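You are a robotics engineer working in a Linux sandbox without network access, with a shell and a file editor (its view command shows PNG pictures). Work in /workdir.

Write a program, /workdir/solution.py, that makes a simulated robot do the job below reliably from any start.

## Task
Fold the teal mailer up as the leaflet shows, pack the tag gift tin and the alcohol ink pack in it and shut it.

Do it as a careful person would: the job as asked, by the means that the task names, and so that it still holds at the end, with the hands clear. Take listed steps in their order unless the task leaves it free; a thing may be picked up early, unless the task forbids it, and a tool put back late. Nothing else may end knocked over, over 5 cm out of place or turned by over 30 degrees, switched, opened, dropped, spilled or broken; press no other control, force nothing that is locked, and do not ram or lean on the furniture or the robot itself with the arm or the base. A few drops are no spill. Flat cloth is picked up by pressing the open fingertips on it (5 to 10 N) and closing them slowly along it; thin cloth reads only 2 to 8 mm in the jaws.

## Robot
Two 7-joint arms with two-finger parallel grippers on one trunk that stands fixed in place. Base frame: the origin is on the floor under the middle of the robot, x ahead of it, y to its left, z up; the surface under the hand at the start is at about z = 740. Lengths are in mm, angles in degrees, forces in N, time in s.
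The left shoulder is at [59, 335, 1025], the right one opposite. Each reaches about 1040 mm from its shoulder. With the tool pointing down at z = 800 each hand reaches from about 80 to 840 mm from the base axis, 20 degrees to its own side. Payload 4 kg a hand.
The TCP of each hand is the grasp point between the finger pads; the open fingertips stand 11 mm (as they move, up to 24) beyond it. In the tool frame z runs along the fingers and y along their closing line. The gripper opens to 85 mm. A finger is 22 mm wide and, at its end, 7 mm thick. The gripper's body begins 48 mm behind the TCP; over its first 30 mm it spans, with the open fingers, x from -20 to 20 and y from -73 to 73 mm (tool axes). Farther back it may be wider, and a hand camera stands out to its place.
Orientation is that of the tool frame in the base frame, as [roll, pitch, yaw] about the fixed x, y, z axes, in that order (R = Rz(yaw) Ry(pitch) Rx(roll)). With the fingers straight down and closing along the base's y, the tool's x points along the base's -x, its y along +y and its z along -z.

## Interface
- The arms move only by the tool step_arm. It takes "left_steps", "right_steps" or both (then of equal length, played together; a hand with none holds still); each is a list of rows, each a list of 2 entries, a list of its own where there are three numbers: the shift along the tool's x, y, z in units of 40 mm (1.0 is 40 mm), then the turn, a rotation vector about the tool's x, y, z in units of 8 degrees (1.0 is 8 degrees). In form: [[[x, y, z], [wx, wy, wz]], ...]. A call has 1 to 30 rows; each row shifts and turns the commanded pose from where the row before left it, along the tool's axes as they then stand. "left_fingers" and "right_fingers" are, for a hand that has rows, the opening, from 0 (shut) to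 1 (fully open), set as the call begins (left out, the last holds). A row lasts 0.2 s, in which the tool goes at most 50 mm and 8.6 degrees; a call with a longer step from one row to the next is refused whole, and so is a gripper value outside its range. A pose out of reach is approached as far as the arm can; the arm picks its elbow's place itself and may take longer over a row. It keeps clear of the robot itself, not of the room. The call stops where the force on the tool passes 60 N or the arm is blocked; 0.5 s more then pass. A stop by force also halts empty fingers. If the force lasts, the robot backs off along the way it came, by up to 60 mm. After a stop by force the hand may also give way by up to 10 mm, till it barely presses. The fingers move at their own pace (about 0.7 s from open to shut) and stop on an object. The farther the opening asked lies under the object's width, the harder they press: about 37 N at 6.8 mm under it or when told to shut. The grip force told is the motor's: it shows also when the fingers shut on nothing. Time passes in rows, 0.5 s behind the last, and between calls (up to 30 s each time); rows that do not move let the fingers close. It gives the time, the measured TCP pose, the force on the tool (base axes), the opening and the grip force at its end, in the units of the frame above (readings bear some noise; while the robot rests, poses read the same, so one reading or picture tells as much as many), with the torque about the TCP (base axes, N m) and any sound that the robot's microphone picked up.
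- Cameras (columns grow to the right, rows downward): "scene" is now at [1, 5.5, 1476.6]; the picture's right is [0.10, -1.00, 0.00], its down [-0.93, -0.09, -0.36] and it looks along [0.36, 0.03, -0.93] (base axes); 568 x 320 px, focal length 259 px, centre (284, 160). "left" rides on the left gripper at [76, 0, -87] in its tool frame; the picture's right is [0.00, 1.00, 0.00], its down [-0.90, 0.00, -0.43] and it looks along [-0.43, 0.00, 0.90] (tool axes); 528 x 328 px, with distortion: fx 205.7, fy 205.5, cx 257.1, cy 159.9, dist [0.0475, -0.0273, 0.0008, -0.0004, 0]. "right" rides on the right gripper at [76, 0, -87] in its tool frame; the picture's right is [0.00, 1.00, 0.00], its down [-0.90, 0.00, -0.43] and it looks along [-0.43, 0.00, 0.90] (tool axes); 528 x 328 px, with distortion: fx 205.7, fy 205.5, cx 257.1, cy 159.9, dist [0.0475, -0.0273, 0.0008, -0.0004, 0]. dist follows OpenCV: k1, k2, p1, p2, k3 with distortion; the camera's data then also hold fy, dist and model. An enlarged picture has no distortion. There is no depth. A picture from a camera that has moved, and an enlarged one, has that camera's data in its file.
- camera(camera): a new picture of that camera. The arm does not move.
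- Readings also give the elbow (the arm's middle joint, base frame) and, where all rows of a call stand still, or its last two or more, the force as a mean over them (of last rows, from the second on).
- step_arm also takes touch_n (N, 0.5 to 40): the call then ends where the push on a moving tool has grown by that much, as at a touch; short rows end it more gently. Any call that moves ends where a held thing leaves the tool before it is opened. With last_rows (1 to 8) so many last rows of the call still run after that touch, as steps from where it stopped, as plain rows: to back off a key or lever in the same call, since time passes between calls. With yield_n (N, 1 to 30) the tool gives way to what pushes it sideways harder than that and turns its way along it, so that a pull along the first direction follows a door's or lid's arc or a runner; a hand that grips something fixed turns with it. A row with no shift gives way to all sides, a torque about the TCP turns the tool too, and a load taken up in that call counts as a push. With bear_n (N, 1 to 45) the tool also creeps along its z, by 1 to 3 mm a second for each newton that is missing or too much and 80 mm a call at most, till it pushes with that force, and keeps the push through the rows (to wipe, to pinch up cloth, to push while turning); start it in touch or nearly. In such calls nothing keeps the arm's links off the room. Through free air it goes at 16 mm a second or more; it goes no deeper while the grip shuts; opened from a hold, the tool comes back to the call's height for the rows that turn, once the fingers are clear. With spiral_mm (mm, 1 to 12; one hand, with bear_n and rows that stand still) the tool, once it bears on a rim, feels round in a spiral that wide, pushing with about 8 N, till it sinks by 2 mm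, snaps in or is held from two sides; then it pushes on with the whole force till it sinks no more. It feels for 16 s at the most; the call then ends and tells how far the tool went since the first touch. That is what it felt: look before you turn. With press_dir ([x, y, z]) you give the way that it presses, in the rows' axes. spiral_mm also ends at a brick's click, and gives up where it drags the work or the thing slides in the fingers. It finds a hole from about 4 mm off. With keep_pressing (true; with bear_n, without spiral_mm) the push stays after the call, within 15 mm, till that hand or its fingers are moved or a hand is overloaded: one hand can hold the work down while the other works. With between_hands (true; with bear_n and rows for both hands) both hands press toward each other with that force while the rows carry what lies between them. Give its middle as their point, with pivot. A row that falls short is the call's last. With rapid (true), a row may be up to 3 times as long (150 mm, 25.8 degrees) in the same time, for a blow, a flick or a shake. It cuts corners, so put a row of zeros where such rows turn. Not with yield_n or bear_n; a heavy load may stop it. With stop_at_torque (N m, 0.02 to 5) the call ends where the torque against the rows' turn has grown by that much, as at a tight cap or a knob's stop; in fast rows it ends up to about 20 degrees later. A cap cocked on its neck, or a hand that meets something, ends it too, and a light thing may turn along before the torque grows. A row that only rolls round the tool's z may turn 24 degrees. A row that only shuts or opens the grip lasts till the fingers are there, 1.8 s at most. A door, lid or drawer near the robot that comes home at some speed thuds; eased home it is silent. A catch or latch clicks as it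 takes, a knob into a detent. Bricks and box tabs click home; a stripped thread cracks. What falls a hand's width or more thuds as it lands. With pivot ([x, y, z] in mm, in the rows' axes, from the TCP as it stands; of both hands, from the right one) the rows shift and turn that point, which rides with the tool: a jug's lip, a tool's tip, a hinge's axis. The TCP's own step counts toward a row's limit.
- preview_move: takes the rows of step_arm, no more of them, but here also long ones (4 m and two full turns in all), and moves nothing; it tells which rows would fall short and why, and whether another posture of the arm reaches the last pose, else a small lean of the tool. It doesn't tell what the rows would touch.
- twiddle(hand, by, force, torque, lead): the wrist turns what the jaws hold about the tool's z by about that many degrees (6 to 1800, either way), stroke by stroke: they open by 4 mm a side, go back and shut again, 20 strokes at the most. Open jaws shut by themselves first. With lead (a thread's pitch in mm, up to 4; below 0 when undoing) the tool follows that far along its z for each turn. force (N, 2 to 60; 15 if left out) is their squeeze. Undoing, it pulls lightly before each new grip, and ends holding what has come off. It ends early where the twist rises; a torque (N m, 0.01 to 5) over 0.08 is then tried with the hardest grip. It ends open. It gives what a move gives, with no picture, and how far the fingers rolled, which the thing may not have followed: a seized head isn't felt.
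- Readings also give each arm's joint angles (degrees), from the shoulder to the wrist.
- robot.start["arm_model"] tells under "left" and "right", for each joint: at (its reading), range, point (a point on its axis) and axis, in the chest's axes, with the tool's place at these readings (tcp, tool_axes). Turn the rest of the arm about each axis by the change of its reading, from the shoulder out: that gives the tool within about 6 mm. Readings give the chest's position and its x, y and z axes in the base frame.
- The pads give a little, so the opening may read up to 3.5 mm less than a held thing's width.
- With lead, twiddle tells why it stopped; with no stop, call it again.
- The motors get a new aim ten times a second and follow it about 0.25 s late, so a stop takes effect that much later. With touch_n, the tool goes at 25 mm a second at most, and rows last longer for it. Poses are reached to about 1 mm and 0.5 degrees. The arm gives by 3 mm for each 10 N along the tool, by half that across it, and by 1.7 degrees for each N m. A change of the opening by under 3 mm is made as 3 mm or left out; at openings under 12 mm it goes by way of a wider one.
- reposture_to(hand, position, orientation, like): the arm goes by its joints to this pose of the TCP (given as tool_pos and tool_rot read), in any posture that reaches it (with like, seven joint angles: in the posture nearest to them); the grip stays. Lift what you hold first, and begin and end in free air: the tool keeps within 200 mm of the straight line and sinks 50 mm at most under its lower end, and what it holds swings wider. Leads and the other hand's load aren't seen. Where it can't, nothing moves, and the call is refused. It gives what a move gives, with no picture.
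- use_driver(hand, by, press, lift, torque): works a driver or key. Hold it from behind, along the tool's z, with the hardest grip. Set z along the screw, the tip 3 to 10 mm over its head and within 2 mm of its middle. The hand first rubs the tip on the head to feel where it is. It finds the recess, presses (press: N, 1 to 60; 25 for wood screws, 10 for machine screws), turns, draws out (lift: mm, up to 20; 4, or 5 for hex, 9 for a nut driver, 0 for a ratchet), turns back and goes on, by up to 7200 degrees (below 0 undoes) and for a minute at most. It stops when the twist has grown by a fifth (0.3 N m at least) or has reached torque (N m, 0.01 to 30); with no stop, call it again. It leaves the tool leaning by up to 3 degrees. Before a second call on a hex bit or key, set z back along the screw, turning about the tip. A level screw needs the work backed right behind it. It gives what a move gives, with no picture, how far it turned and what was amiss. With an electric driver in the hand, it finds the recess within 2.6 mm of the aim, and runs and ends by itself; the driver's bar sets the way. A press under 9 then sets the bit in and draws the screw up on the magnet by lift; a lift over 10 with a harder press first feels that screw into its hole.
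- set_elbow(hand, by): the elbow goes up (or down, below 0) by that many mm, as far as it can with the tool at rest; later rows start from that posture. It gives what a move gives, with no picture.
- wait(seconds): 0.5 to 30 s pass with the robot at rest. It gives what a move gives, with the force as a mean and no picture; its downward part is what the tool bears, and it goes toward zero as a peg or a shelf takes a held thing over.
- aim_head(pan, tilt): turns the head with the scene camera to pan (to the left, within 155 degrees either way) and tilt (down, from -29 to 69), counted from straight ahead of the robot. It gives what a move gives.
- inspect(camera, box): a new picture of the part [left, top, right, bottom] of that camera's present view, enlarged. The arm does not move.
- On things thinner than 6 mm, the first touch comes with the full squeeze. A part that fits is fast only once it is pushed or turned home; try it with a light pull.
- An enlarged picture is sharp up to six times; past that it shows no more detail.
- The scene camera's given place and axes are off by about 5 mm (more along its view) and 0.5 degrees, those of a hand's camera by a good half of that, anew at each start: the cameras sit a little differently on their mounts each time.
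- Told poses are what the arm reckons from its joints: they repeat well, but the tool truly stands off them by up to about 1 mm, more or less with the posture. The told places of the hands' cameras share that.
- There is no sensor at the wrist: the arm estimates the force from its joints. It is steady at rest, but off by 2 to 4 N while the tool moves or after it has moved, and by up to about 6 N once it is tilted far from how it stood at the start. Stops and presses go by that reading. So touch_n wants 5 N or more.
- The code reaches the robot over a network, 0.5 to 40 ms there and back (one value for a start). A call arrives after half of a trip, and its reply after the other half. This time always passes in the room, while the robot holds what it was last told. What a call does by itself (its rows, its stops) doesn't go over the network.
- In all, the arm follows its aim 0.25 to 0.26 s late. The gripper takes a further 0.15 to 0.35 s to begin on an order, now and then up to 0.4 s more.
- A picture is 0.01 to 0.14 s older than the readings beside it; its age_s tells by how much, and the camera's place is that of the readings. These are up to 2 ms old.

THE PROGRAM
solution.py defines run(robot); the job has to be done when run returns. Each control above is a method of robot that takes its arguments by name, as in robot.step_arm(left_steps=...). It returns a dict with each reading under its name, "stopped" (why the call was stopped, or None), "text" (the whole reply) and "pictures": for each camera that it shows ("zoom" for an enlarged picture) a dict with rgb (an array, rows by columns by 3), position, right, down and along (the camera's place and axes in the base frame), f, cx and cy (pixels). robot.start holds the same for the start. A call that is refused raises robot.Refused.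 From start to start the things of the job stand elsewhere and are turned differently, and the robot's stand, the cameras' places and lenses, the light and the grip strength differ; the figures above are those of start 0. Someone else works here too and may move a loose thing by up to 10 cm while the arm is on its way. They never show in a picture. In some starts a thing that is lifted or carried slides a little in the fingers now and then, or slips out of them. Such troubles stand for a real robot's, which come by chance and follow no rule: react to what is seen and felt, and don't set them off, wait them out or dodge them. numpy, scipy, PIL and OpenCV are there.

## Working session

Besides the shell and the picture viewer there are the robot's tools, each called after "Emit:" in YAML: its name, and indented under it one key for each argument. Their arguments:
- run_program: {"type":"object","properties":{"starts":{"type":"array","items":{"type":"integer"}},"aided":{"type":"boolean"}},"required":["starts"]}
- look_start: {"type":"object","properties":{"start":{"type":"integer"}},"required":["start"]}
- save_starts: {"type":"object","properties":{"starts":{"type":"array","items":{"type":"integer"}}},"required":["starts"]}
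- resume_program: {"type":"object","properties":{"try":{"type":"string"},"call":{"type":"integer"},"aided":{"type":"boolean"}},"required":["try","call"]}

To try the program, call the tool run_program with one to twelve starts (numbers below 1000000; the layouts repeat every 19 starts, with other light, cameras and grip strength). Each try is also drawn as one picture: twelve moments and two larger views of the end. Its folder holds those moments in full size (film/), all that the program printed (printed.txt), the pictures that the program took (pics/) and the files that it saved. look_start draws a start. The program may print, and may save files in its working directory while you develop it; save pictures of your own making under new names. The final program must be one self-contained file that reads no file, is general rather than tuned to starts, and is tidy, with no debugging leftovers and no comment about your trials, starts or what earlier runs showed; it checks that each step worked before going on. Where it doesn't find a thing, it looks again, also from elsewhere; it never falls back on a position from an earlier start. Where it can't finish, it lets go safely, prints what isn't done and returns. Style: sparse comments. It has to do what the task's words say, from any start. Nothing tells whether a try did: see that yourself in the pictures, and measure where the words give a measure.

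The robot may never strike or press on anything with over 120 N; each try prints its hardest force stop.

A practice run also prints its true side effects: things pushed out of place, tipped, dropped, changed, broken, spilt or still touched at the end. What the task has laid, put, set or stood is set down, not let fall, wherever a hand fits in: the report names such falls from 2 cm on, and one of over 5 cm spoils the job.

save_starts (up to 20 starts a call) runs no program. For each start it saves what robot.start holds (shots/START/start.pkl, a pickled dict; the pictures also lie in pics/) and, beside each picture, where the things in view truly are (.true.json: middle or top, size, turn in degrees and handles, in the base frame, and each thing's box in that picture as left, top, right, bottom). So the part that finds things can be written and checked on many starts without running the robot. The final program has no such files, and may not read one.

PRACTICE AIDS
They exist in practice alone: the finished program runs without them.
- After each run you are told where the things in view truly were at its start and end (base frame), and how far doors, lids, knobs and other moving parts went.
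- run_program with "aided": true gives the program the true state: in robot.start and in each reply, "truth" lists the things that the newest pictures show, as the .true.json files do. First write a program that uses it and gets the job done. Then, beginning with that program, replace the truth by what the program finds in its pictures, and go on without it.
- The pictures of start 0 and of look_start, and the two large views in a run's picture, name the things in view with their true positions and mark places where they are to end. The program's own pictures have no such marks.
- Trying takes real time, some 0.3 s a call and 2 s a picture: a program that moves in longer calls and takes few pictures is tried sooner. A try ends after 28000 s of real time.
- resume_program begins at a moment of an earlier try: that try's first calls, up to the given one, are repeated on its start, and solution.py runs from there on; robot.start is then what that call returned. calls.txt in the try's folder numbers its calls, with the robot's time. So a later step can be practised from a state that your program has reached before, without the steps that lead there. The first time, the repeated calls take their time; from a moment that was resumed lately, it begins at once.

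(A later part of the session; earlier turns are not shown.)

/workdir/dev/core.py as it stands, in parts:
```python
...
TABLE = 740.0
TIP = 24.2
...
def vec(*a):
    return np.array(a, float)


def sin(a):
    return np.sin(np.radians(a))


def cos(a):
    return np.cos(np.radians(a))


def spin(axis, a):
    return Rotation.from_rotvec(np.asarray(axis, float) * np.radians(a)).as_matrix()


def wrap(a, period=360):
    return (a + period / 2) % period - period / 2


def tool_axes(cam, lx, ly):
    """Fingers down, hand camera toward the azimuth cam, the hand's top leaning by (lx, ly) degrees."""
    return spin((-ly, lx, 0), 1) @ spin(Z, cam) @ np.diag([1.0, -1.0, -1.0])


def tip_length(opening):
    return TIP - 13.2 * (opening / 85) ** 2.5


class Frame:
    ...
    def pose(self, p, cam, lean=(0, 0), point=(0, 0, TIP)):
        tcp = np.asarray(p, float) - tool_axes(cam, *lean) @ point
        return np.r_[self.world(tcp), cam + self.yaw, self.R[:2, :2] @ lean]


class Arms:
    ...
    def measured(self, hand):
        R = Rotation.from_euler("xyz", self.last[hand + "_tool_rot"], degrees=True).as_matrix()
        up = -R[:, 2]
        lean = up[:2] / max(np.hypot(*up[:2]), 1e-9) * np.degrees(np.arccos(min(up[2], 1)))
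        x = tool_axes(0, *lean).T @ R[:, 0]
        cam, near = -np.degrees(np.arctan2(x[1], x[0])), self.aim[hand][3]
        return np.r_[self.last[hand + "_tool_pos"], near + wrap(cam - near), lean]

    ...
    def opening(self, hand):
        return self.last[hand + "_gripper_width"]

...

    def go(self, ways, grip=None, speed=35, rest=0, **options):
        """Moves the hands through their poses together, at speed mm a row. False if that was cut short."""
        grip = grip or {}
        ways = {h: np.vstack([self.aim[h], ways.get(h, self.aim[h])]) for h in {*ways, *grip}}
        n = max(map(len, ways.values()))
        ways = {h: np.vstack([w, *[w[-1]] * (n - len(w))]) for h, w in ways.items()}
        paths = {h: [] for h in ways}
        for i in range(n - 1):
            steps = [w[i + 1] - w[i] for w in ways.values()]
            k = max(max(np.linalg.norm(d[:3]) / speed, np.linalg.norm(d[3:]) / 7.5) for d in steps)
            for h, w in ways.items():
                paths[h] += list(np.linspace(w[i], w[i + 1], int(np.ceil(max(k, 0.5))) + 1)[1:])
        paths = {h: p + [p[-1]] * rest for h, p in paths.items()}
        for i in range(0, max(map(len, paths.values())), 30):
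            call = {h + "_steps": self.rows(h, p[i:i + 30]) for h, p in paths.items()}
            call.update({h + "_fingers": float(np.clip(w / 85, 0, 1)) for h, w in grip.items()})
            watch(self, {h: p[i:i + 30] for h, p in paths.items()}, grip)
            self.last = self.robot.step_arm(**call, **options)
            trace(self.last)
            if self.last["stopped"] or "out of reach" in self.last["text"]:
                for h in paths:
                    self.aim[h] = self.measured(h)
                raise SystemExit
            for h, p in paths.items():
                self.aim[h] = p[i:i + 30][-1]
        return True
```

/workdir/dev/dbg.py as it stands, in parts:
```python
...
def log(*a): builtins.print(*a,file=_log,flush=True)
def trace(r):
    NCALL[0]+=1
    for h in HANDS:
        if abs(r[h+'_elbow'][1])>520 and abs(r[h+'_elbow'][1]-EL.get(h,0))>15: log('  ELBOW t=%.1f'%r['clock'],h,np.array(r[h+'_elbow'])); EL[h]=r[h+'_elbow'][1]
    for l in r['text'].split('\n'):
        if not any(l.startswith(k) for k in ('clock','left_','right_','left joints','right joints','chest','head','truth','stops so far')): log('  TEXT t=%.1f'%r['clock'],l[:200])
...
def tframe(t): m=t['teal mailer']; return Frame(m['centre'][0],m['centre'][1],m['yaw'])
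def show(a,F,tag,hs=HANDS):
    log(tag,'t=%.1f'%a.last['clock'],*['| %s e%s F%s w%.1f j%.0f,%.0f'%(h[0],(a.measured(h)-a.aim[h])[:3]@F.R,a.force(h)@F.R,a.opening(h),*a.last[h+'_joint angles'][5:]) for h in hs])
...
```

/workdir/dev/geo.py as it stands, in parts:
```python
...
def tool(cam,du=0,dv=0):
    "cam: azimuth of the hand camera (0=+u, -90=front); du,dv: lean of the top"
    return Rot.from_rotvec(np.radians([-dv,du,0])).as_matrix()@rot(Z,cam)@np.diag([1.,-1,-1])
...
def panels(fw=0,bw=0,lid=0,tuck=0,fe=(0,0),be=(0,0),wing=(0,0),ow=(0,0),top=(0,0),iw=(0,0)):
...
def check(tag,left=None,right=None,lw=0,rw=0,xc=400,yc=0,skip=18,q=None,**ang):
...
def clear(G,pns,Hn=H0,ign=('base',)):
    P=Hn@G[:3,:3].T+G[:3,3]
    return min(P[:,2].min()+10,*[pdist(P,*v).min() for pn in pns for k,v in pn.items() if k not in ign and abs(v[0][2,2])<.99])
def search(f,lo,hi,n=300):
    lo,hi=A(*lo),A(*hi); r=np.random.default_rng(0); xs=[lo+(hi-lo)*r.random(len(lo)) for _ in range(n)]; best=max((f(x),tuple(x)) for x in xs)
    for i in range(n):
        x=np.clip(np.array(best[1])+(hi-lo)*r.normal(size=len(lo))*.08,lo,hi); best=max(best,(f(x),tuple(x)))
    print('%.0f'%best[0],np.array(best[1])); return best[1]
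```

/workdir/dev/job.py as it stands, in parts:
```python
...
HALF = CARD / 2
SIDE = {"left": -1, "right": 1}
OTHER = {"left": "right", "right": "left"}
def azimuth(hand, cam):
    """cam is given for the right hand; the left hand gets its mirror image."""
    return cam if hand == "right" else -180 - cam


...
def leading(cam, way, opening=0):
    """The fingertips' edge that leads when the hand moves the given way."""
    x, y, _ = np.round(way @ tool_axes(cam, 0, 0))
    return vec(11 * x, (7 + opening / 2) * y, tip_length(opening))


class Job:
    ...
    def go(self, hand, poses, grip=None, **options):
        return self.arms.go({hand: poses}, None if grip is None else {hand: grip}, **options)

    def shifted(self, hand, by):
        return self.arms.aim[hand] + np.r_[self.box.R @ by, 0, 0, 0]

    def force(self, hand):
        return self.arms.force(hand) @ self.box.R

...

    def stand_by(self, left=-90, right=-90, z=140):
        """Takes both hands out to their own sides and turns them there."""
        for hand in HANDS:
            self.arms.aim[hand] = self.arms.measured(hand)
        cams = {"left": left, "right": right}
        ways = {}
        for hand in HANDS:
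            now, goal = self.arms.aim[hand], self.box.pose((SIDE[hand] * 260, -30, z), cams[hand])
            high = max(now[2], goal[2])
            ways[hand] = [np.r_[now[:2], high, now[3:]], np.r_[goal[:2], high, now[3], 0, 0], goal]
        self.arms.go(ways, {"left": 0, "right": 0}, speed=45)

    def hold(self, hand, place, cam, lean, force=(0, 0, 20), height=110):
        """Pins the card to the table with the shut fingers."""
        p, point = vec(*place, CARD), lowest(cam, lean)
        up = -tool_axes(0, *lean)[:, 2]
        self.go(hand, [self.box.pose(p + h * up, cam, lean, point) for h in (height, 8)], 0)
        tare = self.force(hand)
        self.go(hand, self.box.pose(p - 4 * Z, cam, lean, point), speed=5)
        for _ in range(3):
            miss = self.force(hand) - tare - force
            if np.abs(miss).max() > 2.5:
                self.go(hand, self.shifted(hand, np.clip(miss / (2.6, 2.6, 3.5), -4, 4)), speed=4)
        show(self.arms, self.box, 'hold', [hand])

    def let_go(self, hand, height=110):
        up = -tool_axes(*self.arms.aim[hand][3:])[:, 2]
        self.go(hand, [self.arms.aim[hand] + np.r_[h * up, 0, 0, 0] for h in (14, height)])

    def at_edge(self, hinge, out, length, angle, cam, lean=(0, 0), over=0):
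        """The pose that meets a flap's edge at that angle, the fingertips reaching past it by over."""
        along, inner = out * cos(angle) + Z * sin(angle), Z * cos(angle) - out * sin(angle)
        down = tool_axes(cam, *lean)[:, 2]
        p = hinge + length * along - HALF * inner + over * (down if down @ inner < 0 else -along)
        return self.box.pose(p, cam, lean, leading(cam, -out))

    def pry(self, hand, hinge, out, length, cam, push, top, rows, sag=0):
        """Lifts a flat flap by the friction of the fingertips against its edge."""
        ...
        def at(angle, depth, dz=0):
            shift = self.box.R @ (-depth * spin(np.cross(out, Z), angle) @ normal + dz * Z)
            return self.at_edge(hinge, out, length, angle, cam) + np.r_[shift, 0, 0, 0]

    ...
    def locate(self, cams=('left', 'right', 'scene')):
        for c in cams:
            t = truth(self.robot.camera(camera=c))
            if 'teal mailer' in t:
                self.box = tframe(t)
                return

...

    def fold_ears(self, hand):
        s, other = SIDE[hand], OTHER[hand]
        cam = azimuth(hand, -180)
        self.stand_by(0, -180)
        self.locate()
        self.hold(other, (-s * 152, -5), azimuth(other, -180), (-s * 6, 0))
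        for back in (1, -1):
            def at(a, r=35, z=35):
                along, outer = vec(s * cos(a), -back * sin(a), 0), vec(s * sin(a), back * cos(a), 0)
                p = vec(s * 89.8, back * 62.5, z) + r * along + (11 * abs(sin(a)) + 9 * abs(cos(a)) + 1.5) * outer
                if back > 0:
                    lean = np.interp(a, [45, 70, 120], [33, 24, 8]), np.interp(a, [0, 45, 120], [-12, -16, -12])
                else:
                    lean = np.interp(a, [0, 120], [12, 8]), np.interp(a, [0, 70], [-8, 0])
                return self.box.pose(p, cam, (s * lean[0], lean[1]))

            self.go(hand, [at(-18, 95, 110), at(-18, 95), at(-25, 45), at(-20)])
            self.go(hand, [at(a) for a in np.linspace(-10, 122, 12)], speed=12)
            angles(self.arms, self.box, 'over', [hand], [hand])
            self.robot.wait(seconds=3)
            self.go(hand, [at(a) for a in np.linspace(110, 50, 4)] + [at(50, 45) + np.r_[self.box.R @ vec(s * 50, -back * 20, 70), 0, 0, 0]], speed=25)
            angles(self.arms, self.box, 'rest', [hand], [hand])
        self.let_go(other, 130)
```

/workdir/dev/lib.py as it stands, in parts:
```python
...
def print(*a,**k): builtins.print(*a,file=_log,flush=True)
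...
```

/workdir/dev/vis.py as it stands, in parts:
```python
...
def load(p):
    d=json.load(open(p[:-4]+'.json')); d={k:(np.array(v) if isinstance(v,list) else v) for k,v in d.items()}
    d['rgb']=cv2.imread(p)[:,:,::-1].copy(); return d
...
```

```bash
cd /workdir; dev/lg
```

```text
== turn(Frame(355,10,-90))
touch t=8.6 | l e[-0.3 0.1 1.5] F[0.7 1.2 4. ] w0.0 j36,46 | r e[-0.2 0.2 1.8] F[-0.5 -0.8 3.5] w0.0 j48,56
shoved t=13.2 | l e[-0.3 -0.2 0.8] F[-1.6 0.7 3.4] w0.0 j37,46 | r e[0.5 0.2 0.8] F[0.9 0.4 1.3] w0.0 j39,42
slide from [390. 22. 740.] -80.0 goal [355. 10. 740.] -90 got [356. 16. 740.] -90.0
== fold_back()
hold t=27.5 | l e[1.7 0.3 8.5] F[-1.2 -2.9 18.4] w0.0 j18,116
 pry felt 10.4 lag 5.9 depth 1.1
 >> pried t=33.8 LBE=1.1 RLW=0.6 M[0. 0. 1.] y-90 t0 | r e[0.8 -0. -0.7] F[0.1 0.2 0.9]
 >> free t=34.7 LBE=1.1 RLW=0.6 M[0. 0. 1.] y-90 t0
 pry felt 6.9 lag 5.9 depth 3.0
 >> pried t=41.8 BW=30 LBE=1.1 LID=15 RLW=7 M[0. 0. 1.] y-90 t0 | r e[3. 4.5 1.7] F[1.6 6.7 2.2]
 >> free t=42.7 BW=6 LBE=1.1 LID=-1.6 RLW=0.8 M[0. 0. 1.] y-90 t0
 >> 30 t=47.0 BW=25 LBE=1.1 LID=8 RLW=0.8 M[-0. -1. 1.] y-90 t0 | r e[2.4 4.1 0.8] F[2.4 4. 1.6]
 >> 74 t=48.7 BW=68 LBE=1.1 LID=10 RLW=3.8 M[-0. -1. 1.] y-90 t0 | r e[1.3 0.4 -0.8] F[2.3 -1.5 -1.4]
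hold t=57.3 | l e[-0.4 0.1 4.8] F[-1.6 -1.4 17.4] w0.0 j8,140
 >> 70 t=59.8 BW=66 LBE=1.1 LIW=0.6 LWT=-0.6 LID=6 RLW=2.2 M[-1. -1. 2.] y-90 t0 | r e[0.8 0.2 -0.3] F[2.4 -0.2 -0.5]
 >> 100 t=61.3 BW=95 LBE=1.1 LFE=0.5 LIW=0.6 LWT=-0.6 LID=7 RLW=3.3 M[-1. -1. 2.] y-90 t0 | r e[0.9 0.4 0.6] F[2.1 0.6 -0.8]
 >> 130 t=62.9 LBE=1.0 LFE=0.5 LIW=0.6 LWT=-0.6 LID=6 RLW=3.2 M[-1. -1. 2.] y-91 t0 | r e[0.5 0.2 0.9] F[0.2 0.5 0.3]
 >> 147 t=64.4 LBE=-2.8 LFE=0.5 LIW=0.6 LID=14 RBE=-2.9 RLW=8 M[-1. -2. 2.] y-91 t0 | r e[0.8 0.8 1. ] F[0.6 1.2 1. ]
 >> rest t=91.3 LBE=-0.8 LID=1.4 RBE=-0.8 RLW=1.5 M[-1. -2. 2.] y-91 t0
== advance(Frame(470,10,-90))
touch t=96.2 | l e[0.5 -0.2 1.7] F[1.2 1.3 1.8] w0.0 j16,86 | r e[-0. 0.1 1.6] F[-0.5 -1.7 5.4] w0.0 j18,83
shoved t=99.5 | l e[-0. 0.8 0.4] F[0.9 0.5 0.6] w0.0 j35,109 | r e[0.7 -0.6 0.6] F[0.3 -1.2 3.4] w0.0 j35,109
slide from [354. 17. 740.] -91.0 goal [470. 10. 740.] -90 got [470. 10. 740.] -90.0
== fold_front()
hold t=108.5 | l e[2.9 5.5 11.6] F[-2.5 2.2 20.4] w0.0 j23,130
 pry felt 6.0 lag 2.5 depth 6.3
 NEAR t=113.3 hands 20 mm at row 7/8
 >> pried t=115.4 BW=72 LBE=-0.8 RBE=-0.8 RLW=1.3 M[1. 1. 1.] y-90 t0 | r e[-1.2 0.1 0.8] F[-0.1 1.4 0.5]
 >> free t=116.3 BW=72 LBE=-0.8 RBE=-0.8 RLW=1.3 M[1. 1. 1.] y-90 t0
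 pry felt 5.3 lag 2.8 depth 6.7
 NEAR t=119.7 hands 19 mm at row 7/8
 >> pried t=121.8 BW=72 FW=38 LBE=-0.8 RBE=-0.8 RLW=1.3 M[1. -0. 1.] y-90 t0 | r e[-0.5 -6.6 0.8] F[4.4 -11.1 4.2]
 >> free t=122.8 BW=72 FW=13 LBE=-0.8 RBE=-0.8 RLW=1.3 M[1. -0. 1.] y-90 t0
 NEAR t=124.6 hands 16 mm at row 13/14
 >> top t=128.4 BW=72 FW=137 LBE=-0.8 LFE=-3.1 RBE=-0.8 RFE=-3.1 RLW=1.3 M[0. 0. 1.] y-90 t0 | r e[-1. -1.4 2.7] F[0.3 -4.9 3.8]
 NEAR t=128.4 hands 16 mm at row 0/10
 >> rest t=146.4 BW=72 FW=82 LBE=-0.8 LFE=-1.0 RBE=-0.8 RFE=-1.0 RLW=1.3 M[0. 0. 1.] y-90 t0
== fold_ears("right")
hold t=158.6 | l e[1.5 2.2 7.7] F[0.3 -1.9 17.6] w0.0 j29,51
 >> over t=164.2 LBE=-1.1 LFE=-1.0 LLW=-6 LOW=2.4 LWT=2.0 RBE=36 RFE=-1.0 RIW=2.6 RLW=12 ROW=-9 RWT=3.0 M[-22. -2. 6.] y-91 t3 | r e[23. 6.3 14.3] F[36.6 -0. 16.2]
 >> rest t=170.1 BW=94 FW=81 LBE=-1.4 LFE=-1.0 LLW=-1.4 LWT=1.1 RBE=36 RIW=1.2 RLW=4.8 RWT=1.2 M[-15. -10. 1.] y-94 t0 | r e[-0.3 -0.2 0.2] F[1.5 -2.3 -2.1]
 >> over t=175.7 FW=109 LBE=-1.4 LFE=-6 LLW=-9 LOW=-1.1 LWT=2.0 RBE=17 RFE=17 RLW=4.8 ROW=-4.0 RWT=3.3 M[-17. 16. 5.] y-84 t1 | r e[7.1 -2.1 0.1] F[11.1 -8.9 3.6]
 >> rest t=182.1 BW=99 FW=82 LBE=-1.4 LFE=-1.1 LLW=-10 LOW=-1.6 LWT=1.8 RFE=5 RIW=1.1 RLW=4.8 RWT=1.5 M[-14. 19. 3.] y-83 t0 | r e[-1. 0.4 -0.7] F[0.5 0.4 0.3]
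== fold_ears("left")
hold t=189.7 | r e[-0.5 0.7 8.4] F[0.8 -3.5 17.4] w0.0 j-53,-51
 >> over t=195.3 BW=73 LBE=103 LFE=-1.1 LLW=65 LOW=-1.0 LWT=0.6 RBE=17 RFE=7 RIW=1.1 ROW=4.5 RWT=1.5 M[7.6 -2.6 9. ] y-77 t5 | l e[-2.1 -1.2 -0.2] F[-3.5 -0.2 1.2]
 >> rest t=201.5 LBE=57 LFE=-1.1 LLW=35 LWT=0.6 RBE=17 RFE=5 RIW=1.0 RLW=4.5 RWT=1.5 M[6.6 -2.4 1. ] y-77 t0 | l e[0.1 0.1 0.1] F[1.3 1.7 0.6]
 >> over t=207.1 FW=108 LBE=57 LFE=3.4 LIW=0.8 LWT=1.1 RBE=17 RFE=-1.2 RIW=1.0 RLW=4.5 RWT=1.4 M[6.5 21.1 1. ] y-85 t0 | l e[0.2 -0.4 0.1] F[-1.2 -1.5 1.2]
 >> rest t=212.7 BW=74 FW=82 LFE=3.4 LIW=0.8 LWT=1.1 RBE=17 RFE=2.6 RIW=1.0 RLW=4.5 RWT=1.4 M[5.8 22.3 1. ] y-86 t0 | l e[0.5 0.7 0.4] F[0.8 0.9 -0.3]
== stand_by()
```

```bash
cd /workdir; dev/g <<'E'
def ear(back,th,lean,r,z,s=0):
    b=1 if back else -1
    R=rot(Z,-b*th); G=at(tool(-180,lean,0),(r,0,z),(0,0,24.2+s))
    return T(R,(89.8,b*56.5,0))@G
hold=hp((-200,0),0,-15,0)
for lean,r,z in((36,34,22),(42,32,24)):
  for s in (60,25): check('in',right=ear(1,0,lean,r,z,s),rw=45,fw=82,bw=75,xc=480,skip=0)
  for th in(0,30,60,90,120,142):
    check('back %d'%th,left=hold,right=ear(1,th,lean,r,z),rw=3,fw=82,bw=90,be=(0,th),xc=480,skip=42)
for th in(0,60,90,120,142):
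    check('front %d'%th,left=hold,right=ear(0,th,0,32,38),rw=3,fw=90,bw=78,be=(0,82),fe=(0,th),xc=480,skip=34)
check('open',right=ear(0,82,0,32,38),rw=25,fw=82,bw=78,be=(0,82),fe=(0,82),xc=480,skip=0)
check('open',right=ear(1,82,40,32,22),rw=25,fw=82,bw=78,be=(0,82),xc=480,skip=0)
E
```

```text
in | r Rwing 28 Rbe 36 tbl 71 ik 0 j6 45 j7 57 wr[ 537. -355. 1080.]
in | r Rbe 7 Rwing 20 tbl 43 ik 0 j6 41 j7 54 wr[ 537. -335. 1052.]
back 0 | l Lwing 35 Liw 43 tbl 46 ik 0 j6 27 j7 66 wr[ 480.  276. 1068.] | r Rwing 1 Rbe 10 tbl 51 ik 0 j6 38 j7 52 wr[ 537. -320. 1032.] | hh 234
back 30 | l Lwing 35 Liw 43 tbl 46 ik 0 j6 27 j7 66 wr[ 480.  276. 1068.] | r Rwing 1 Rbe 10 tbl 51 ik 0 j6 -8 j7 11 wr[ 422. -289. 1032.] | hh 224
back 60 | l Lwing 35 Liw 43 tbl 46 ik 0 j6 27 j7 66 wr[ 480.  276. 1068.] | r Rwing 9 Rbe 10 tbl 51 ik 0 j6 -35 j7 -27 wr[ 337. -205. 1032.] | hh 197
back 90 | l Lwing 35 Liw 43 tbl 46 ik 0 j6 27 j7 66 wr[ 480.  276. 1068.] | r Rbe 10 Rwing 16 tbl 51 ik 0 j6 -19 j7 -2 wr[ 306.  -90. 1032.] | hh 153
back 120 | l Lwing 35 Liw 43 tbl 46 ik 0 j6 27 j7 66 wr[ 480.  276. 1068.] | r lid 7 Rbe 10 tbl 51 ik 0 j6 42 j7 -137 wr[ 337.   25. 1032.] | hh 106
back 142 | l Lwing 35 Liw 43 tbl 46 ik 0 j6 27 j7 66 wr[ 480.  276. 1068.] | r lid 0 tuck 0 tbl 51 ik 0 j6 60 j7 -136 wr[ 395.   92. 1032.] | hh 55
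in | r Rwing 34 Rbe 37 tbl 68 ik 0 j6 45 j7 61 wr[ 537. -385. 1056.]
in | r Rbe 7 Rwing 26 tbl 42 ik 0 j6 40 j7 59 wr[ 537. -362. 1030.]
back 0 | l Lwing 35 Liw 43 tbl 46 ik 0 j6 27 j7 66 wr[ 480.  276. 1068.] | r Rwing 1 Rbe 11 tbl 49 ik 0 j6 38 j7 57 wr[ 537. -345. 1012.] | hh 247
back 30 | l Lwing 35 Liw 43 tbl 46 ik 0 j6 27 j7 66 wr[ 480.  276. 1068.] | r Rwing 9 Rbe 11 tbl 49 ik 0 j6 -18 j7 13 wr[ 409. -311. 1012.] | hh 235
back 60 | l Lwing 35 Liw 43 tbl 46 ik 0 j6 27 j7 66 wr[ 480.  276. 1068.] | r fw 5 Rfe 6 tbl 49 ik 0 j6 -47 j7 -15 wr[ 316. -218. 1012.] | hh 201
back 90 | l Lwing 35 Liw 43 tbl 46 ik 0 j6 27 j7 66 wr[ 480.  276. 1068.] | r Rbe 11 fw 16 tbl 49 ik 0 j6 -39 j7 7 wr[ 281.  -90. 1012.] | hh 153
back 120 | l Lwing 35 Liw 43 tbl 46 ik 0 j6 27 j7 66 wr[ 480.  276. 1068.] | r fw 5 Rfe 6 tbl 49 ik 0 j6 44 j7 -144 wr[ 316.   38. 1012.] | hh 103
back 142 | l Lwing 35 Liw 43 tbl 46 ik 0 j6 27 j7 66 wr[ 480.  276. 1068.] | r lid 0 bw 2 tbl 49 ik 0 j6 64 j7 -140 wr[ 379.  111. 1012.] | hh 39
front 0 | l Liw 35 Ltop 45 tbl 38 ik 0 j6 27 j7 66 wr[ 480.  276. 1068.] | r Rfe 9 fw 20 tbl 75 ik 0 j6 51 j7 13 wr[ 424. -122. 1112.] | hh 149
front 60 | l Liw 35 Ltop 45 tbl 38 ik 0 j6 27 j7 66 wr[ 480.  276. 1068.] | r Rfe 9 fw 19 tbl 75 ik 0 j6 49 j7 82 wr[ 451. -106. 1112.] | hh 165
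front 90 | l Liw 35 Ltop 45 tbl 38 ik 0 j6 27 j7 66 wr[ 480.  276. 1068.] | r Rfe 9 fw 18 tbl 75 ik 0 j6 53 j7 109 wr[ 456.  -90. 1112.] | hh 150
front 120 | l Liw 35 Ltop 45 tbl 38 ik 0 j6 27 j7 66 wr[ 480.  276. 1068.] | r fw 6 Rfe 9 tbl 75 ik 0 j6 56 j7 134 wr[ 451.  -74. 1112.] | hh 136
front 142 | l Liw 35 Ltop 45 tbl 38 ik 0 j6 27 j7 66 wr[ 480.  276. 1068.] | r fw 5 Rfe 9 tbl 75 ik 0 j6 42 j7 -145 wr[ 443.  -65. 1112.] | hh 146
open | r Rfe 9 fw 27 tbl 45 ik 0 j6 52 j7 101 wr[ 455.  -94. 1112.]
open | r Rbe 9 fw 12 tbl 20 ik 0 j6 -40 j7 11 wr[ 292. -124. 1018.]
```

```bash
cd /workdir; python3 - <<'E'
s=open('dev/core.py').read()
s=s.replace('''def tip_length(''','''def tool_angles(R, near):
    up = -R[:, 2]
    lean = up[:2] / max(np.hypot(*up[:2]), 1e-9) * np.degrees(np.arccos(min(up[2], 1)))
    x = tool_axes(0, *lean).T @ R[:, 0]
    return np.r_[near + wrap(-np.degrees(np.arctan2(x[1], x[0])) - near), lean]


def tip_length(''')
a=s.index("        up = -R[:, 2]\n        lean = up[:2] / max(np.hypot(*up[:2]), 1e-9) * np.degrees(np.arccos(min(up[2], 1)))\n        x = tool_axes(0, *lean).T @ R[:, 0]\n        cam, near"); b=s.index("    def force(")
s=s[:a]+'        return np.r_[self.last[hand + "_tool_pos"], tool_angles(R, self.aim[hand][3])]\n\n'+s[b:]
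open('dev/core.py','w').write(s)
s=open('dev/dbg.py').read()
s=s.replace("def show(","def joints(a,h): log('   J',h,np.array(a.last[h+'_joint angles']).round().astype(int),'el',np.array(a.last[h+'_elbow']).round().astype(int))\ndef show(")
open('dev/dbg.py','w').write(s)
s=open('dev/job.py').read()
a=s.index("    def fold_ears")
s=s[:a]+'''    def fold_ears(self, hand):
        s, other = SIDE[hand], OTHER[hand]
        cam = azimuth(hand, -180)
        self.stand_by(0, -180)
        self.locate()
        self.hold(other, (-s * 200, -5), azimuth(other, -180), (-s * 12, 0), (0, 0, 15))
        for back, lean, reach, z, tilt in ((1, 41, 35, 21, 11), (-1, 0, 32, 36, 7)):
            def at(a, off=0):
                turn = spin(X, -back * tilt) @ spin(Z, -s * back * a)
                angles = tool_angles(turn @ tool_axes(cam, s * lean, 0), cam - s * back * a)
                p = vec(s * 89.8, back * 56.5, HALF) + turn @ vec(s * reach, 0, z)
                return self.box.pose(p, angles[0], angles[1:], (0, 0, TIP + off))

            self.go(hand, [at(0, 110), at(0, 50)], 45); joints(self.arms, hand)
            self.go(hand, at(0), speed=20)
            self.go(hand, [], 0, rest=3)
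            angles(self.arms, self.box, 'pinch w%.1f' % self.arms.opening(hand), [hand], [hand])
            for lo, hi in ((0, 50), (50, 100), (100, 142)):
                self.go(hand, [at(a) for a in np.linspace(lo, hi, 8)[1:]]); joints(self.arms, hand)
            angles(self.arms, self.box, 'over', [hand], [hand])
            self.robot.wait(seconds=10)
            self.go(hand, [at(a) for a in np.linspace(135, 80, 8)])
            self.go(hand, [], 24, rest=2)
            self.go(hand, at(80, 90)); joints(self.arms, hand)
            angles(self.arms, self.box, 'rest', [hand], [hand])
            self.go(hand, self.box.pose((s * 150, -60, 130), cam))
        self.let_go(other, 130)
'''
open('dev/job.py','w').write(s)
s=open('dev/core.py').read()
s=s.replace("np.vstack([self.aim[h], ways.get(h, self.aim[h])])","np.vstack([self.aim[h], np.reshape(ways.get(h, []), (-1, 6))])").replace("paths = {h: p + [p[-1]] * rest for h, p in paths.items()}","paths = {h: p + [ways[h][-1]] * rest for h, p in paths.items()}")
open('dev/core.py','w').write(s)
E
dev/mk 'fold_ears("right")' 'fold_ears("left")' 'stand_by()'; grep -n -E " 1(4[5-9]|5[0-3])\.[0-9]" runs/028*/calls.txt | cut -c1-150; sed -n 1,3p runs/028*/calls.txt | cut -c1-200
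```

```text
90:90 146.4 s step_arm
91:91 146.4 s camera
92:92 147.6 s step_arm
93:93 149.1 s step_arm
94:94 153.2 s step_arm
95:95 153.3 s camera
1 0.1 s camera
2 5.3 s step_arm
3 7.7 s step_arm
```

Emit:
resume_program:
  try: "028_start10"
  call: 93
  aided: true

```text
start 10: the program ran to its end; ended at 268 s after 60 calls; force stops 0; side effects: order mailer left front ear is still touched; order mailer right inner is still touched; picture: runs/029_start10/film.png
truly, at the start (base frame, mm): teal mailer middle [390.0, 22.0, 741.0], turned -80.0 degrees; tag gift tin middle [386.0, 327.0, 748.0], turned -40.0 degrees; teal mailer inside top [393.0, 23.0, 743.0], turned -80.0 degrees; alcohol ink pack middle [401.0, -374.0, 754.0], turned -28.0 degrees; teal mailer left back ear middle [458.0, 151.0, 741.0], turned to 0.0 degrees (shut 90.0, open 0.0); teal mailer left lid wing middle [549.0, 159.0, 741.0], turned to 0.0 degrees (shut 90.0, open 0.0); teal mailer left inner wall middle [355.0, 222.0, 741.0], turned to 0.0 degrees (shut 90.0, open 0.0); teal mailer left wall top middle [361.0, 186.0, 741.0], turned to 0.0 degrees (shut 90.0, open 0.0); teal mailer left outer wall middle [368.0, 148.0, 741.0], turned to -0.0 degrees (shut 90.0, open 0.0); teal mailer right inner wall middle [424.0, -178.0, 741.0], turned to 0.0 degrees (shut 90.0, open 0.0); teal mailer right wall top middle [418.0, -141.0, 741.0], turned to 0.0 degrees (shut 90.0, open 0.0); teal mailer right back ear middle [498.0, -76.0, 741.0], turned to 0.0 degrees (shut 90.0, open 0.0); teal mailer back wall middle [479.0, 38.0, 741.0], turned to -0.0 degrees (shut 90.0, open 0.0); teal mailer lid middle [567.0, 53.0, 741.0], turned to -0.0 degrees (shut 90.0, open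 0.0); teal mailer right outer wall middle [411.0, -104.0, 741.0], turned to -0.0 degrees (shut 90.0, open 0.0); teal mailer right lid wing middle [586.0, -53.0, 741.0], turned to 0.0 degrees (shut 90.0, open 0.0)
truly, at the end (base frame, mm): teal mailer middle [467.0, 11.0, 742.0], turned -91.0 degrees; tag gift tin middle [386.0, 327.0, 748.0], turned -40.0 degrees; teal mailer inside top [471.0, 11.0, 743.0], turned -91.0 degrees; alcohol ink pack middle [401.0, -374.0, 754.0], turned -28.0 degrees; teal mailer left front ear middle [412.0, 126.0, 775.0], turned to 12.0 degrees (shut 90.0, open 0.0); teal mailer right inner wall middle [464.0, -192.0, 741.0], turned to 0.4 degrees (shut 90.0, open 0.0); teal mailer right wall top middle [465.0, -155.0, 741.0], turned to -0.3 degrees (shut 90.0, open 0.0); teal mailer right outer wall middle [465.0, -117.0, 741.0], turned to 0.1 degrees (shut 90.0, open 0.0); teal mailer left outer wall middle [468.0, 139.0, 742.0], turned to 0.3 degrees (shut 90.0, open 0.0); teal mailer left wall top middle [468.0, 177.0, 742.0], turned to 0.1 degrees (shut 90.0, open 0.0); teal mailer left back ear middle [506.0, 105.0, 779.0], turned to 80.0 degrees (shut 90.0, open 0.0); teal mailer right front ear middle [429.0, -83.0, 778.0], turned to 79.7 degrees (shut 90.0, open 0.0); teal mailer right back ear middle [504.0, -84.0, 779.0], turned to 80.3 degrees (shut 90.0, open 0.0); teal mailer left inner wall middle [469.0, 214.0, 743.0], turned to 0.2 degrees (shut 90.0, open 0.0); teal mailer front wall middle [406.0, 11.0, 776.0], turned to 82.7 degrees (shut 90.0, open 0.0); teal mailer left lid wing middle [547.0, 117.0, 864.0], turned to -0.0 degrees (shut 90.0, open 0.0)
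truly, parts that move: teal mailer left back ear turns from 90 (shut) to 0 (open) degrees: 0 at the start, -6.7 to 141.7 on the way, 80 at the end; teal mailer left lid wing turns from 90 (shut) to 0 (open) degrees: 0 at the start, 0 to 0 on the way, -0 at the end; teal mailer left inner wall turns from 90 (shut) to 0 (open) degrees: 0 at the start, 0 to 0.6 on the way, 0.2 at the end; teal mailer left wall top turns from 90 (shut) to 0 (open) degrees: 0 at the start, -0.6 to 0.2 on the way, 0.1 at the end; teal mailer left outer wall turns from 90 (shut) to 0 (open) degrees: -0 at the start, -0.9 to 0.4 on the way, 0.3 at the end; teal mailer right inner wall turns from 90 (shut) to 0 (open) degrees: 0 at the start, 0 to 0.4 on the way, 0.4 at the end; teal mailer right wall top turns from 90 (shut) to 0 (open) degrees: 0 at the start, -0.3 to 0 on the way, -0.3 at the end; teal mailer right back ear turns from 90 (shut) to 0 (open) degrees: 0 at the start, -6.7 to 142 on the way, 80.3 at the end
```

```bash
cd /workdir; dev/lg
```

```text
== fold_ears("right")
hold t=157.3 | l e[0.1 1.9 5.7] F[-0.3 -1.4 15.2] w0.0 j26,67
 J right [23 59 47 91 106 -90 -44] el [399 -197 1236]
 >> pinch w2.6 t=162.5 BW=79 LBE=-0.8 LFE=-1.0 RFE=-1.0 RLW=1.2 M[0. 0. 2.] y-90 t0 | r e[0. 0.1 0.5] F[3.3 -1.4 -1.2]
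 J right [51 50 53 129 70 -57 -60] el [271 -81 1291]
 J right [62 42 20 116 56 16 -111] el [198 -85 1338]
 J right [57 57 11 77 25 64 -114] el [256 -36 1254]
 >> over t=171.3 BW=80 FW=82 LBE=-0.7 LFE=-1.0 RBE=142 RFE=-1.0 RLW=1.2 M[-0. -2. 1.] y-91 t0 | r e[1.2 -2.7 1. ] F[1.6 0.3 4.8]
 J right [72 26 41 132 89 -4 -119] el [122 -156 1403]
 >> rest t=188.5 FW=82 LBE=-0.7 LFE=-1.0 RBE=80 RFE=-1.0 RLW=1.2 M[-0. -1. 1.] y-90 t0 | r e[-0.2 -1.6 0.6] F[-0. -0.5 -0.7]
 J right [70 31 48 118 148 -38 -94] el [142 -125 1383]
 >> pinch w2.6 t=195.9 FW=83 LBE=-0.7 LFE=-1.0 RBE=80 M[-0. -1. 2.] y-91 t0 | r e[-0.5 -1.4 -0. ] F[0.3 1.1 1.1]
 J right [54 36 28 114 155 -30 -51] el [209 -134 1366]
 J right [57 37 29 110 155 -33 -4] el [206 -117 1357]
 J right [60 38 28 110 156 -32 34] el [196 -109 1356]
 >> over t=201.8 BW=80 FW=83 LBE=-0.7 LFE=-1.0 RBE=80 RFE=142 RLW=1.2 M[-0. -1. 2.] y-90 t0 | r e[-0.9 -0.5 0.1] F[-2.6 1.5 2. ]
 J right [74 31 54 109 150 -49 -16] el [129 -117 1381]
 >> rest t=218.3 FW=82 LBE=-0.7 LFE=-0.9 LOW=-0.8 RBE=80 RFE=80 RLW=1.2 M[-0. -2. 2.] y-91 t0 | r e[0.8 -1.6 0.2] F[1.1 2. -0.3]
== fold_ears("left")
hold t=227.6 | r e[-0.2 1.7 5.8] F[1.8 -3.1 13.6] w0.0 j-54,-42
 J left [-30 61 -44 87 -4 53 90] el [374 517 1233]
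 >> pinch w2.6 t=232.5 BW=79 LBE=-0.7 LFE=-0.9 RBE=80 RFE=80 M[-0. 1. 2.] y-91 t0 | l e[0.4 0.3 -0.7] F[-0.5 0.4 0.8]
 J left [-18 48 -42 127 -28 -14 62] el [353 433 1309]
 J left [21 46 -35 118 -89 -49 47] el [343 230 1319]
 J left [34 59 -31 82 -121 -78 45] el [364 135 1242]
 >> over t=241.2 BW=80 FW=82 LBE=142 LFE=-0.9 RBE=80 RFE=80 M[0. 0. 1.] y-90 t0 | l e[-1.5 -1.5 -0.4] F[-2.7 0.5 1.8]
 J left [9 26 -36 133 -82 -27 60] el [238 309 1405]
 >> rest t=258.0 FW=82 LBE=80 LFE=-0.9 RBE=80 RFE=80 M[-0. 1. 2.] y-91 t0 | l e[0.1 -1. -0.7] F[1. 2. 0.5]
 J left [-13 76 -101 118 -101 -95 164] el [453 434 1134]
 >> pinch w2.6 t=266.0 FW=83 LBE=80 RBE=80 RFE=80 RLW=1.1 M[-0. 1. 2.] y-91 t0 | l e[-0.4 -0.1 -1. ] F[1.7 0.5 0.7]
 TEXT t=267.6 left hand out of reach, approached as far as the arm can: row 3 (row 3: joint 6, 7 at its end (1 is at the shoulder); short by 5.0 mm and 7.0 degrees)
ABORT
```

```bash
cd /workdir; dev/g <<'E'
for h,y in(('left',260),('right',-260)):
    a=ARM[h]; print(a.rng.T, a.at)
    for x,z in((410,1000),):
      for cam in(-180,-90 if h=='left' else -270):
        q,e,P=a.ik(T(rot(Z,cam)@np.diag([1.,-1,-1]),(x,y,z)),a.at,n=300,pull=.6); print(h,cam,q,e.round(1),P[3],P[5])
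import pickle
for n in (0,1,2,5): 
    s=pickle.load(open('/workdir/shots/%d/start.pkl'%n,'rb')); print(s['left_joint angles'],s['left_elbow'],s['right_joint angles'],s['right_elbow'],s['chest position'])
print(ARM['right'].p,ARM['right'].a.round(2)*100,ARM['left'].a*100)
E
```

```text
[[-175. -126. -175.    2. -175. -117. -175.]
 [ 175.  126.  175.  145.  175.  117.  175.]] [ -6.  21. -26.  86.   9.  75. 159.]
left -180 [-35.  18. -59. 103.  17.  68. 151.] 0.0 [ 159.  409. 1426.] [ 410.  260. 1310.]
left -90 [ 12.  10.   1. 105.  -0.  66.  79.] 0.0 [ 130.  321. 1440.] [ 410.  260. 1310.]
[[-175. -126. -175.    2. -175. -117. -175.]
 [ 175.  126.  175.  145.  175.  117.  175.]] [-17.  28. -52.  78.  22.  85. 146.]
right -180 [-35.  18. -59. 103.  17.  68. 151.] 0.0 [ 159. -409. 1426.] [ 410. -260. 1310.]
right -270 [  8.  10.  -4. 105.   1.  66.  78.] 0.0 [ 131. -325. 1439.] [ 410. -260. 1310.]
[-11.0, 22.1, -32.6, 87.3, 12.2, 74.2, 156.9] [210.8, 365.9, 1416.0] [-13.5, 29.0, -49.0, 78.3, 21.7, 82.3, 145.2] [252.0, -384.0, 1394.9] [-0.1, 0.2, 1024.9]
[-3.1, 19.4, -21.5, 82.5, 7.1, 79.4, 161.4] [197.0, 343.0, 1422.0] [-16.7, 32.3, -54.9, 82.6, 26.4, 78.8, 141.0] [269.0, -401.0, 1383.0] [0.1, 0.0, 1024.9]
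[1.4, 24.1, -42.9, 80.9, 16.3, 81.3, 135.7] [228.1, 333.0, 1411.0] [-36.5, 33.2, -73.0, 90.5, 32.1, 80.3, 140.5] [235.7, -472.2, 1380.0] [0.0, -0.1, 1024.8]
[-14.2, 32.5, -51.6, 83.3, 25.6, 76.4, 141.0] [273.1, 392.1, 1382.0] [-4.7, 34.3, -42.9, 81.5, 23.5, 73.3, 140.0] [292.1, -355.8, 1375.0] [-0.2, -0.0, 1024.9]
[[  60. -330. -128.]
 [  58. -335.    0.]
 [ 151. -371.  186.]
 [ 242. -395.  374.]
 [ 412. -274.  356.]
 [ 499. -216.  346.]
 [ 499. -216.  178.]] [[  0.   0. 100.]
 [ 30.  95.   0.]
 [-45.  14. -88.]
 [-49.  79.  37.]
 [-83. -55.  10.]
 [-56.  83.  -0.]
 [ -0.   0. 100.]] [[   0.    0. -100.]
 [ -11.   99.    0.]
 [  36.    4.   93.]
 [  31.   94.  -16.]
 [  90.  -34.  -26.]
 [  36.   93.   -0.]
 [  -0.   -0. -100.]]
```

```bash
cd /workdir; python3 - <<'E'
s=open('dev/core.py').read()
s=s.replace("    def go(self, ways,",'''    def tangled(self, hand):
        elbow = self.last[hand + "_elbow"]
        return self.last[hand + "_joint angles"][5] < 12 or not 250 < abs(elbow[1]) < 480 or elbow[2] < 1330

    def reposture(self, hand, pose):
        """Goes to the pose with the elbow up."""
        roll = 160 + (pose[3] + 180) * (1 if hand == "right" else -1)
        turn = Rotation.from_matrix(tool_axes(*pose[3:])).as_euler("xyz", degrees=True)
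        t0 = self.last['clock']
        self.last = self.robot.reposture_to(hand=hand, position=pose[:3].tolist(), orientation=turn.tolist(), like=[0, 15, -15, 105, 5, 66, float(np.clip(roll, -170, 170))])
        trace(self.last); log('  reposture %.1f s' % (self.last['clock'] - t0)); joints(self, hand)
        self.aim[hand] = pose

    def go(self, ways,''')
open('dev/core.py','w').write(s)
s=open('dev/job.py').read()
a=s.index("    def stand_by"); b=s.index("    def hold(")
s=s[:a]+'''    def park(self, **cams):
        """Takes hands out to their own sides and turns them there."""
        ways, goals = {}, {}
        for hand, cam in cams.items():
            now = self.arms.aim[hand] = self.arms.measured(hand)
            goal = goals[hand] = vec(410, -SIDE[hand] * 270, TABLE + 220, cam - 90, 0, 0)
            ways[hand] = [np.r_[now[:2], max(now[2], TABLE + 150), now[3:]], np.r_[goal[:3], now[3:]]]
            if self.arms.last[hand + "_joint angles"][5] > 0:
                ways[hand][1][4:] = 0
        self.arms.go(ways, dict.fromkeys(cams, 0), speed=45)
        for hand in cams:
            if self.arms.tangled(hand):
                self.arms.reposture(hand, goals[hand])
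        self.arms.go(goals)

    def stand_by(self, left=-90, right=-90):
        self.park(left=left, right=right)

'''+s[b:]
s=s.replace("            self.go(hand, self.box.pose((s * 150, -60, 130), cam))\n","            if back > 0: self.park(**{hand: cam})\n")
s+='''
    def fold_side(self, hand, first):
        s, other = SIDE[hand], OTHER[hand]
        cam, out = azimuth(hand, -180), s * X
        self.park(**{hand: cam, other: azimuth(other, -165 if first else -90)})
        self.locate()
        if first:
            self.hold(other, (-s * 55, -8), azimuth(other, -165), (-s * 10, 0), (-s * 3, 0, 24), 130)
        else:
            self.go(other, [self.box.pose((-s * 90, 0, z), -90) for z in (130, 90)], 40)
            self.go(other, self.box.pose((-s * 90, 0, 35), -90), speed=20)
            self.go(other, [], 0, rest=3)
            self.go(other, self.shifted(other, -3 * Z))
        hinge = vec(s * 165.7, 0, HALF)
        n = hand[0].upper()
        for i in range(5):
            self.pry(hand, hinge, out, 68.8, cam, 10, 55, 7)
            t = angles(self.arms, self.box, 'free', [hand])
            if t.get(n + 'IW', 0) + t.get(n + 'WT', 0) > 8:
                break
        else:
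            raise SystemExit
        B = lambda a, L=68.8: self.at_edge(hinge + Z * np.interp(a, [90, 180], [0, 4]), out, L, a, cam, (s * np.interp(a, [14, 100, 170], [8, 8, 20]), 0), np.interp(a, [14, 30, 100, 170], [9, 12, 14, 26]))
        self.go(hand, [B(25, 85), B(12, 80), B(12)], speed=15)
        for lo, hi in ((12, 60), (60, 120), (120, 180)):
            self.go(hand, [B(a) for a in np.linspace(lo, hi, 6)[1:]], speed=20); angles(self.arms, self.box, hi, [hand], [hand])
        self.robot.wait(seconds=10)
        self.go(hand, [B(a) for a in np.linspace(170, 70, 8)], speed=20); angles(self.arms, self.box, 'rest', [hand])

        def fold(a, depth, below):
            ridge = vec(s * 93.3, 0, HALF) + max((spin(-s * Y, a) @ vec(s * r, 0, z) for r, z in ((74.7, 5), (69.1, -HALF))), key=lambda p: s * p[0])
            return self.box.pose(ridge - depth * out - below * Z, cam, (s * np.interp(a, [45, 90], [0, 12]), 0), leading(cam, -out))

        self.go(hand, [fold(0, -15, -30), fold(0, -10, 5), fold(0, 4, 5)], speed=10); angles(self.arms, self.box, 'push', [hand], [hand])
        for lo, hi in ((0, 45), (45, 95)):
            self.go(hand, [fold(a, np.interp(a, [20, 55], [4, 0]), np.interp(a, [20, 60], [5, 14])) for a in np.linspace(lo, hi, 7)[1:]], speed=20); angles(self.arms, self.box, hi, [hand], [hand])
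        self.robot.wait(seconds=5)
        self.go(hand, [fold(a, 0, 14) for a in (80, 60, 45)] + [fold(45, -30, 0)], speed=20); angles(self.arms, self.box, 'rest', [hand])
        self.park(**{hand: -90})

        def straddle(u, z, lean, opening):
            point = leading(-90, out, opening) - 7 * np.sign(leading(-90, out)[1]) * Y
            return self.box.pose((s * u, 0, z), -90, (s * lean, 0), point)

        self.go(hand, [straddle(175, 120, 20, 55), straddle(160, 40, 35, 55)], 55); joints(self.arms, hand)
        self.go(hand, [straddle(125, 50, 35, 55), straddle(95, 52, 35, 55)], speed=12); angles(self.arms, self.box, 'up', [hand], [hand])
        self.go(hand, [straddle(95, 48, 10, 55), straddle(95, 30, 3, 55)], speed=10); angles(self.arms, self.box, 'down', [hand], [hand])
        for w in (40, 25, 9):
            self.go(hand, straddle(95, 30, 0, w), w if w > 10 else 0, speed=4, rest=2); angles(self.arms, self.box, 'w%.1f' % self.arms.opening(hand), [hand], [hand])
        self.go(hand, [], 30, rest=2)
        self.go(hand, self.shifted(hand, 90 * Z)); angles(self.arms, self.box, 'done', [hand], [hand])
        self.go(other, [], 0 if first else 30, rest=2)
        self.let_go(other, 130)
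'''
open('dev/job.py','w').write(s)
E
dev/mk 'fold_ears("right")' 'fold_ears("left")' 'stand_by()' 'fold_side("right",True)' 'stand_by()'; dev/g <<'E'
H=hp((-55,-8),-15,-10,0)
k=dict(fw=82,bw=80,be=(80,80),fe=(80,80),xc=480)
check('press',left=H,right=at(tool(-180,20,0),(128,0,10)),top=(0,88),iw=(0,88),**k)
check('up',left=H,right=at(tool(-180,12,0),(106,0,55)),ow=(0,90),top=(0,50),iw=(0,50),**k)
for l,z in((35,52),(10,48),(3,30)):
  check('str',left=H,right=at(tool(-90,l,0),(95,0,z),(0,-27.5*np.sign(tool(-90)[0,1])*-1,19.7)),rw=55,ow=(0,90),top=(0,60),iw=(0,60),**k)
E
```

```text
press | l Lfe 4 fw 7 tbl 21 ik 0 j6 34 j7 54 wr[ 476.  101. 1073.] | r Riw 14 Rwing 14 tbl 24 ik 0 j6 36 j7 32 wr[ 480. -242. 1064.] | hh 40
up | l Lfe 4 fw 7 tbl 21 ik 0 j6 34 j7 54 wr[ 476.  101. 1073.] | r Rtop 7 Row 7 tbl 72 ik 0 j6 47 j7 27 wr[ 480. -175. 1121.] | hh 18
str | l Lfe 4 fw 7 tbl 21 ik 0 j6 34 j7 54 wr[ 476.  101. 1073.] | r Rbe 10 Rfe 11 tbl 61 ik 0 j6 30 j7 131 wr[ 480. -261. 1077.] | hh 21
str | l Lfe 4 fw 7 tbl 21 ik 0 j6 34 j7 54 wr[ 476.  101. 1073.] | r Row 4 Rtop 5 tbl 65 ik 0 j6 47 j7 115 wr[ 480. -125. 1117.] | hh 0
str | l Lfe 4 fw 7 tbl 21 ik 0 j6 34 j7 54 wr[ 476.  101. 1073.] | r Row 0 Rtop 0 tbl 49 ik 0 j6 51 j7 111 wr[ 480.  -85. 1100.] | hh 1
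```

```bash
cd /workdir; dev/g <<'E'
k=dict(fw=82,bw=80,be=(80,80),fe=(80,80))
W=[at(tool(-180,12,0),(106,0,55)),at(tool(-180,20,0),(128,0,10))]
Hs=hand(55)[::3]; Hc=hand(0)[::3]
P=[Hc@G[:3,:3].T+G[:3,3] for G in W]
for l,z in((35,52),(10,48),(0,30)):
    G=at(tool(-90,l,0),(95-27.5*np.cos(np.radians(l)),0,z+27.5*np.sin(np.radians(l))),(0,0,19.7)); P.append(Hs@G[:3,:3].T+G[:3,3])
tr=cKDTree(np.vstack(P)); pn=[panels(**k),panels(ow=(0,90),top=(0,50),iw=(0,50),**k)]
def f(x):
    G=hp(x[:2],*x[2:]); Q=Hc@G[:3,:3].T+G[:3,3]
    return min(tr.query(Q)[0].min()-10,clear(G,pn))
search(f,(-75,-35,-160,-30,-25),(-20,35,30,5,25),250)
search(f,(-75,-35,-165,-30,-25),(-20,35,-120,5,25),250)
E
```

```text
7 [ -39.  -19. -160.   -4.   15.]
8 [ -45.   -5. -162.  -12.    4.]
```

```bash
cd /workdir; python3 - <<'E'
s=open('dev/job.py').read()
a=s.index("        self.park(**{hand: cam, other: azimuth(other, -165 if first"); b=s.index("        hinge = vec(s * 165.7")
s=s[:a]+'''        self.park(**{hand: cam, other: azimuth(other, -355)})
        self.locate()
        self.hold(other, (-s * 45, -3), azimuth(other, -355), (-s * 10, 0), (-s * 3, 0, 24), 130); joints(self.arms, other)
'''+s[b:]
s=s.replace("        self.go(other, [], 0 if first else 30, rest=2)\n","").replace("def fold_side(self, hand, first)","def fold_side(self, hand)")
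open('dev/job.py','w').write(s)
E
dev/mk 'fold_ears("right")' 'fold_ears("left")' 'stand_by()' 'fold_side("right")' 'stand_by()'
```

```text
(no output)
```

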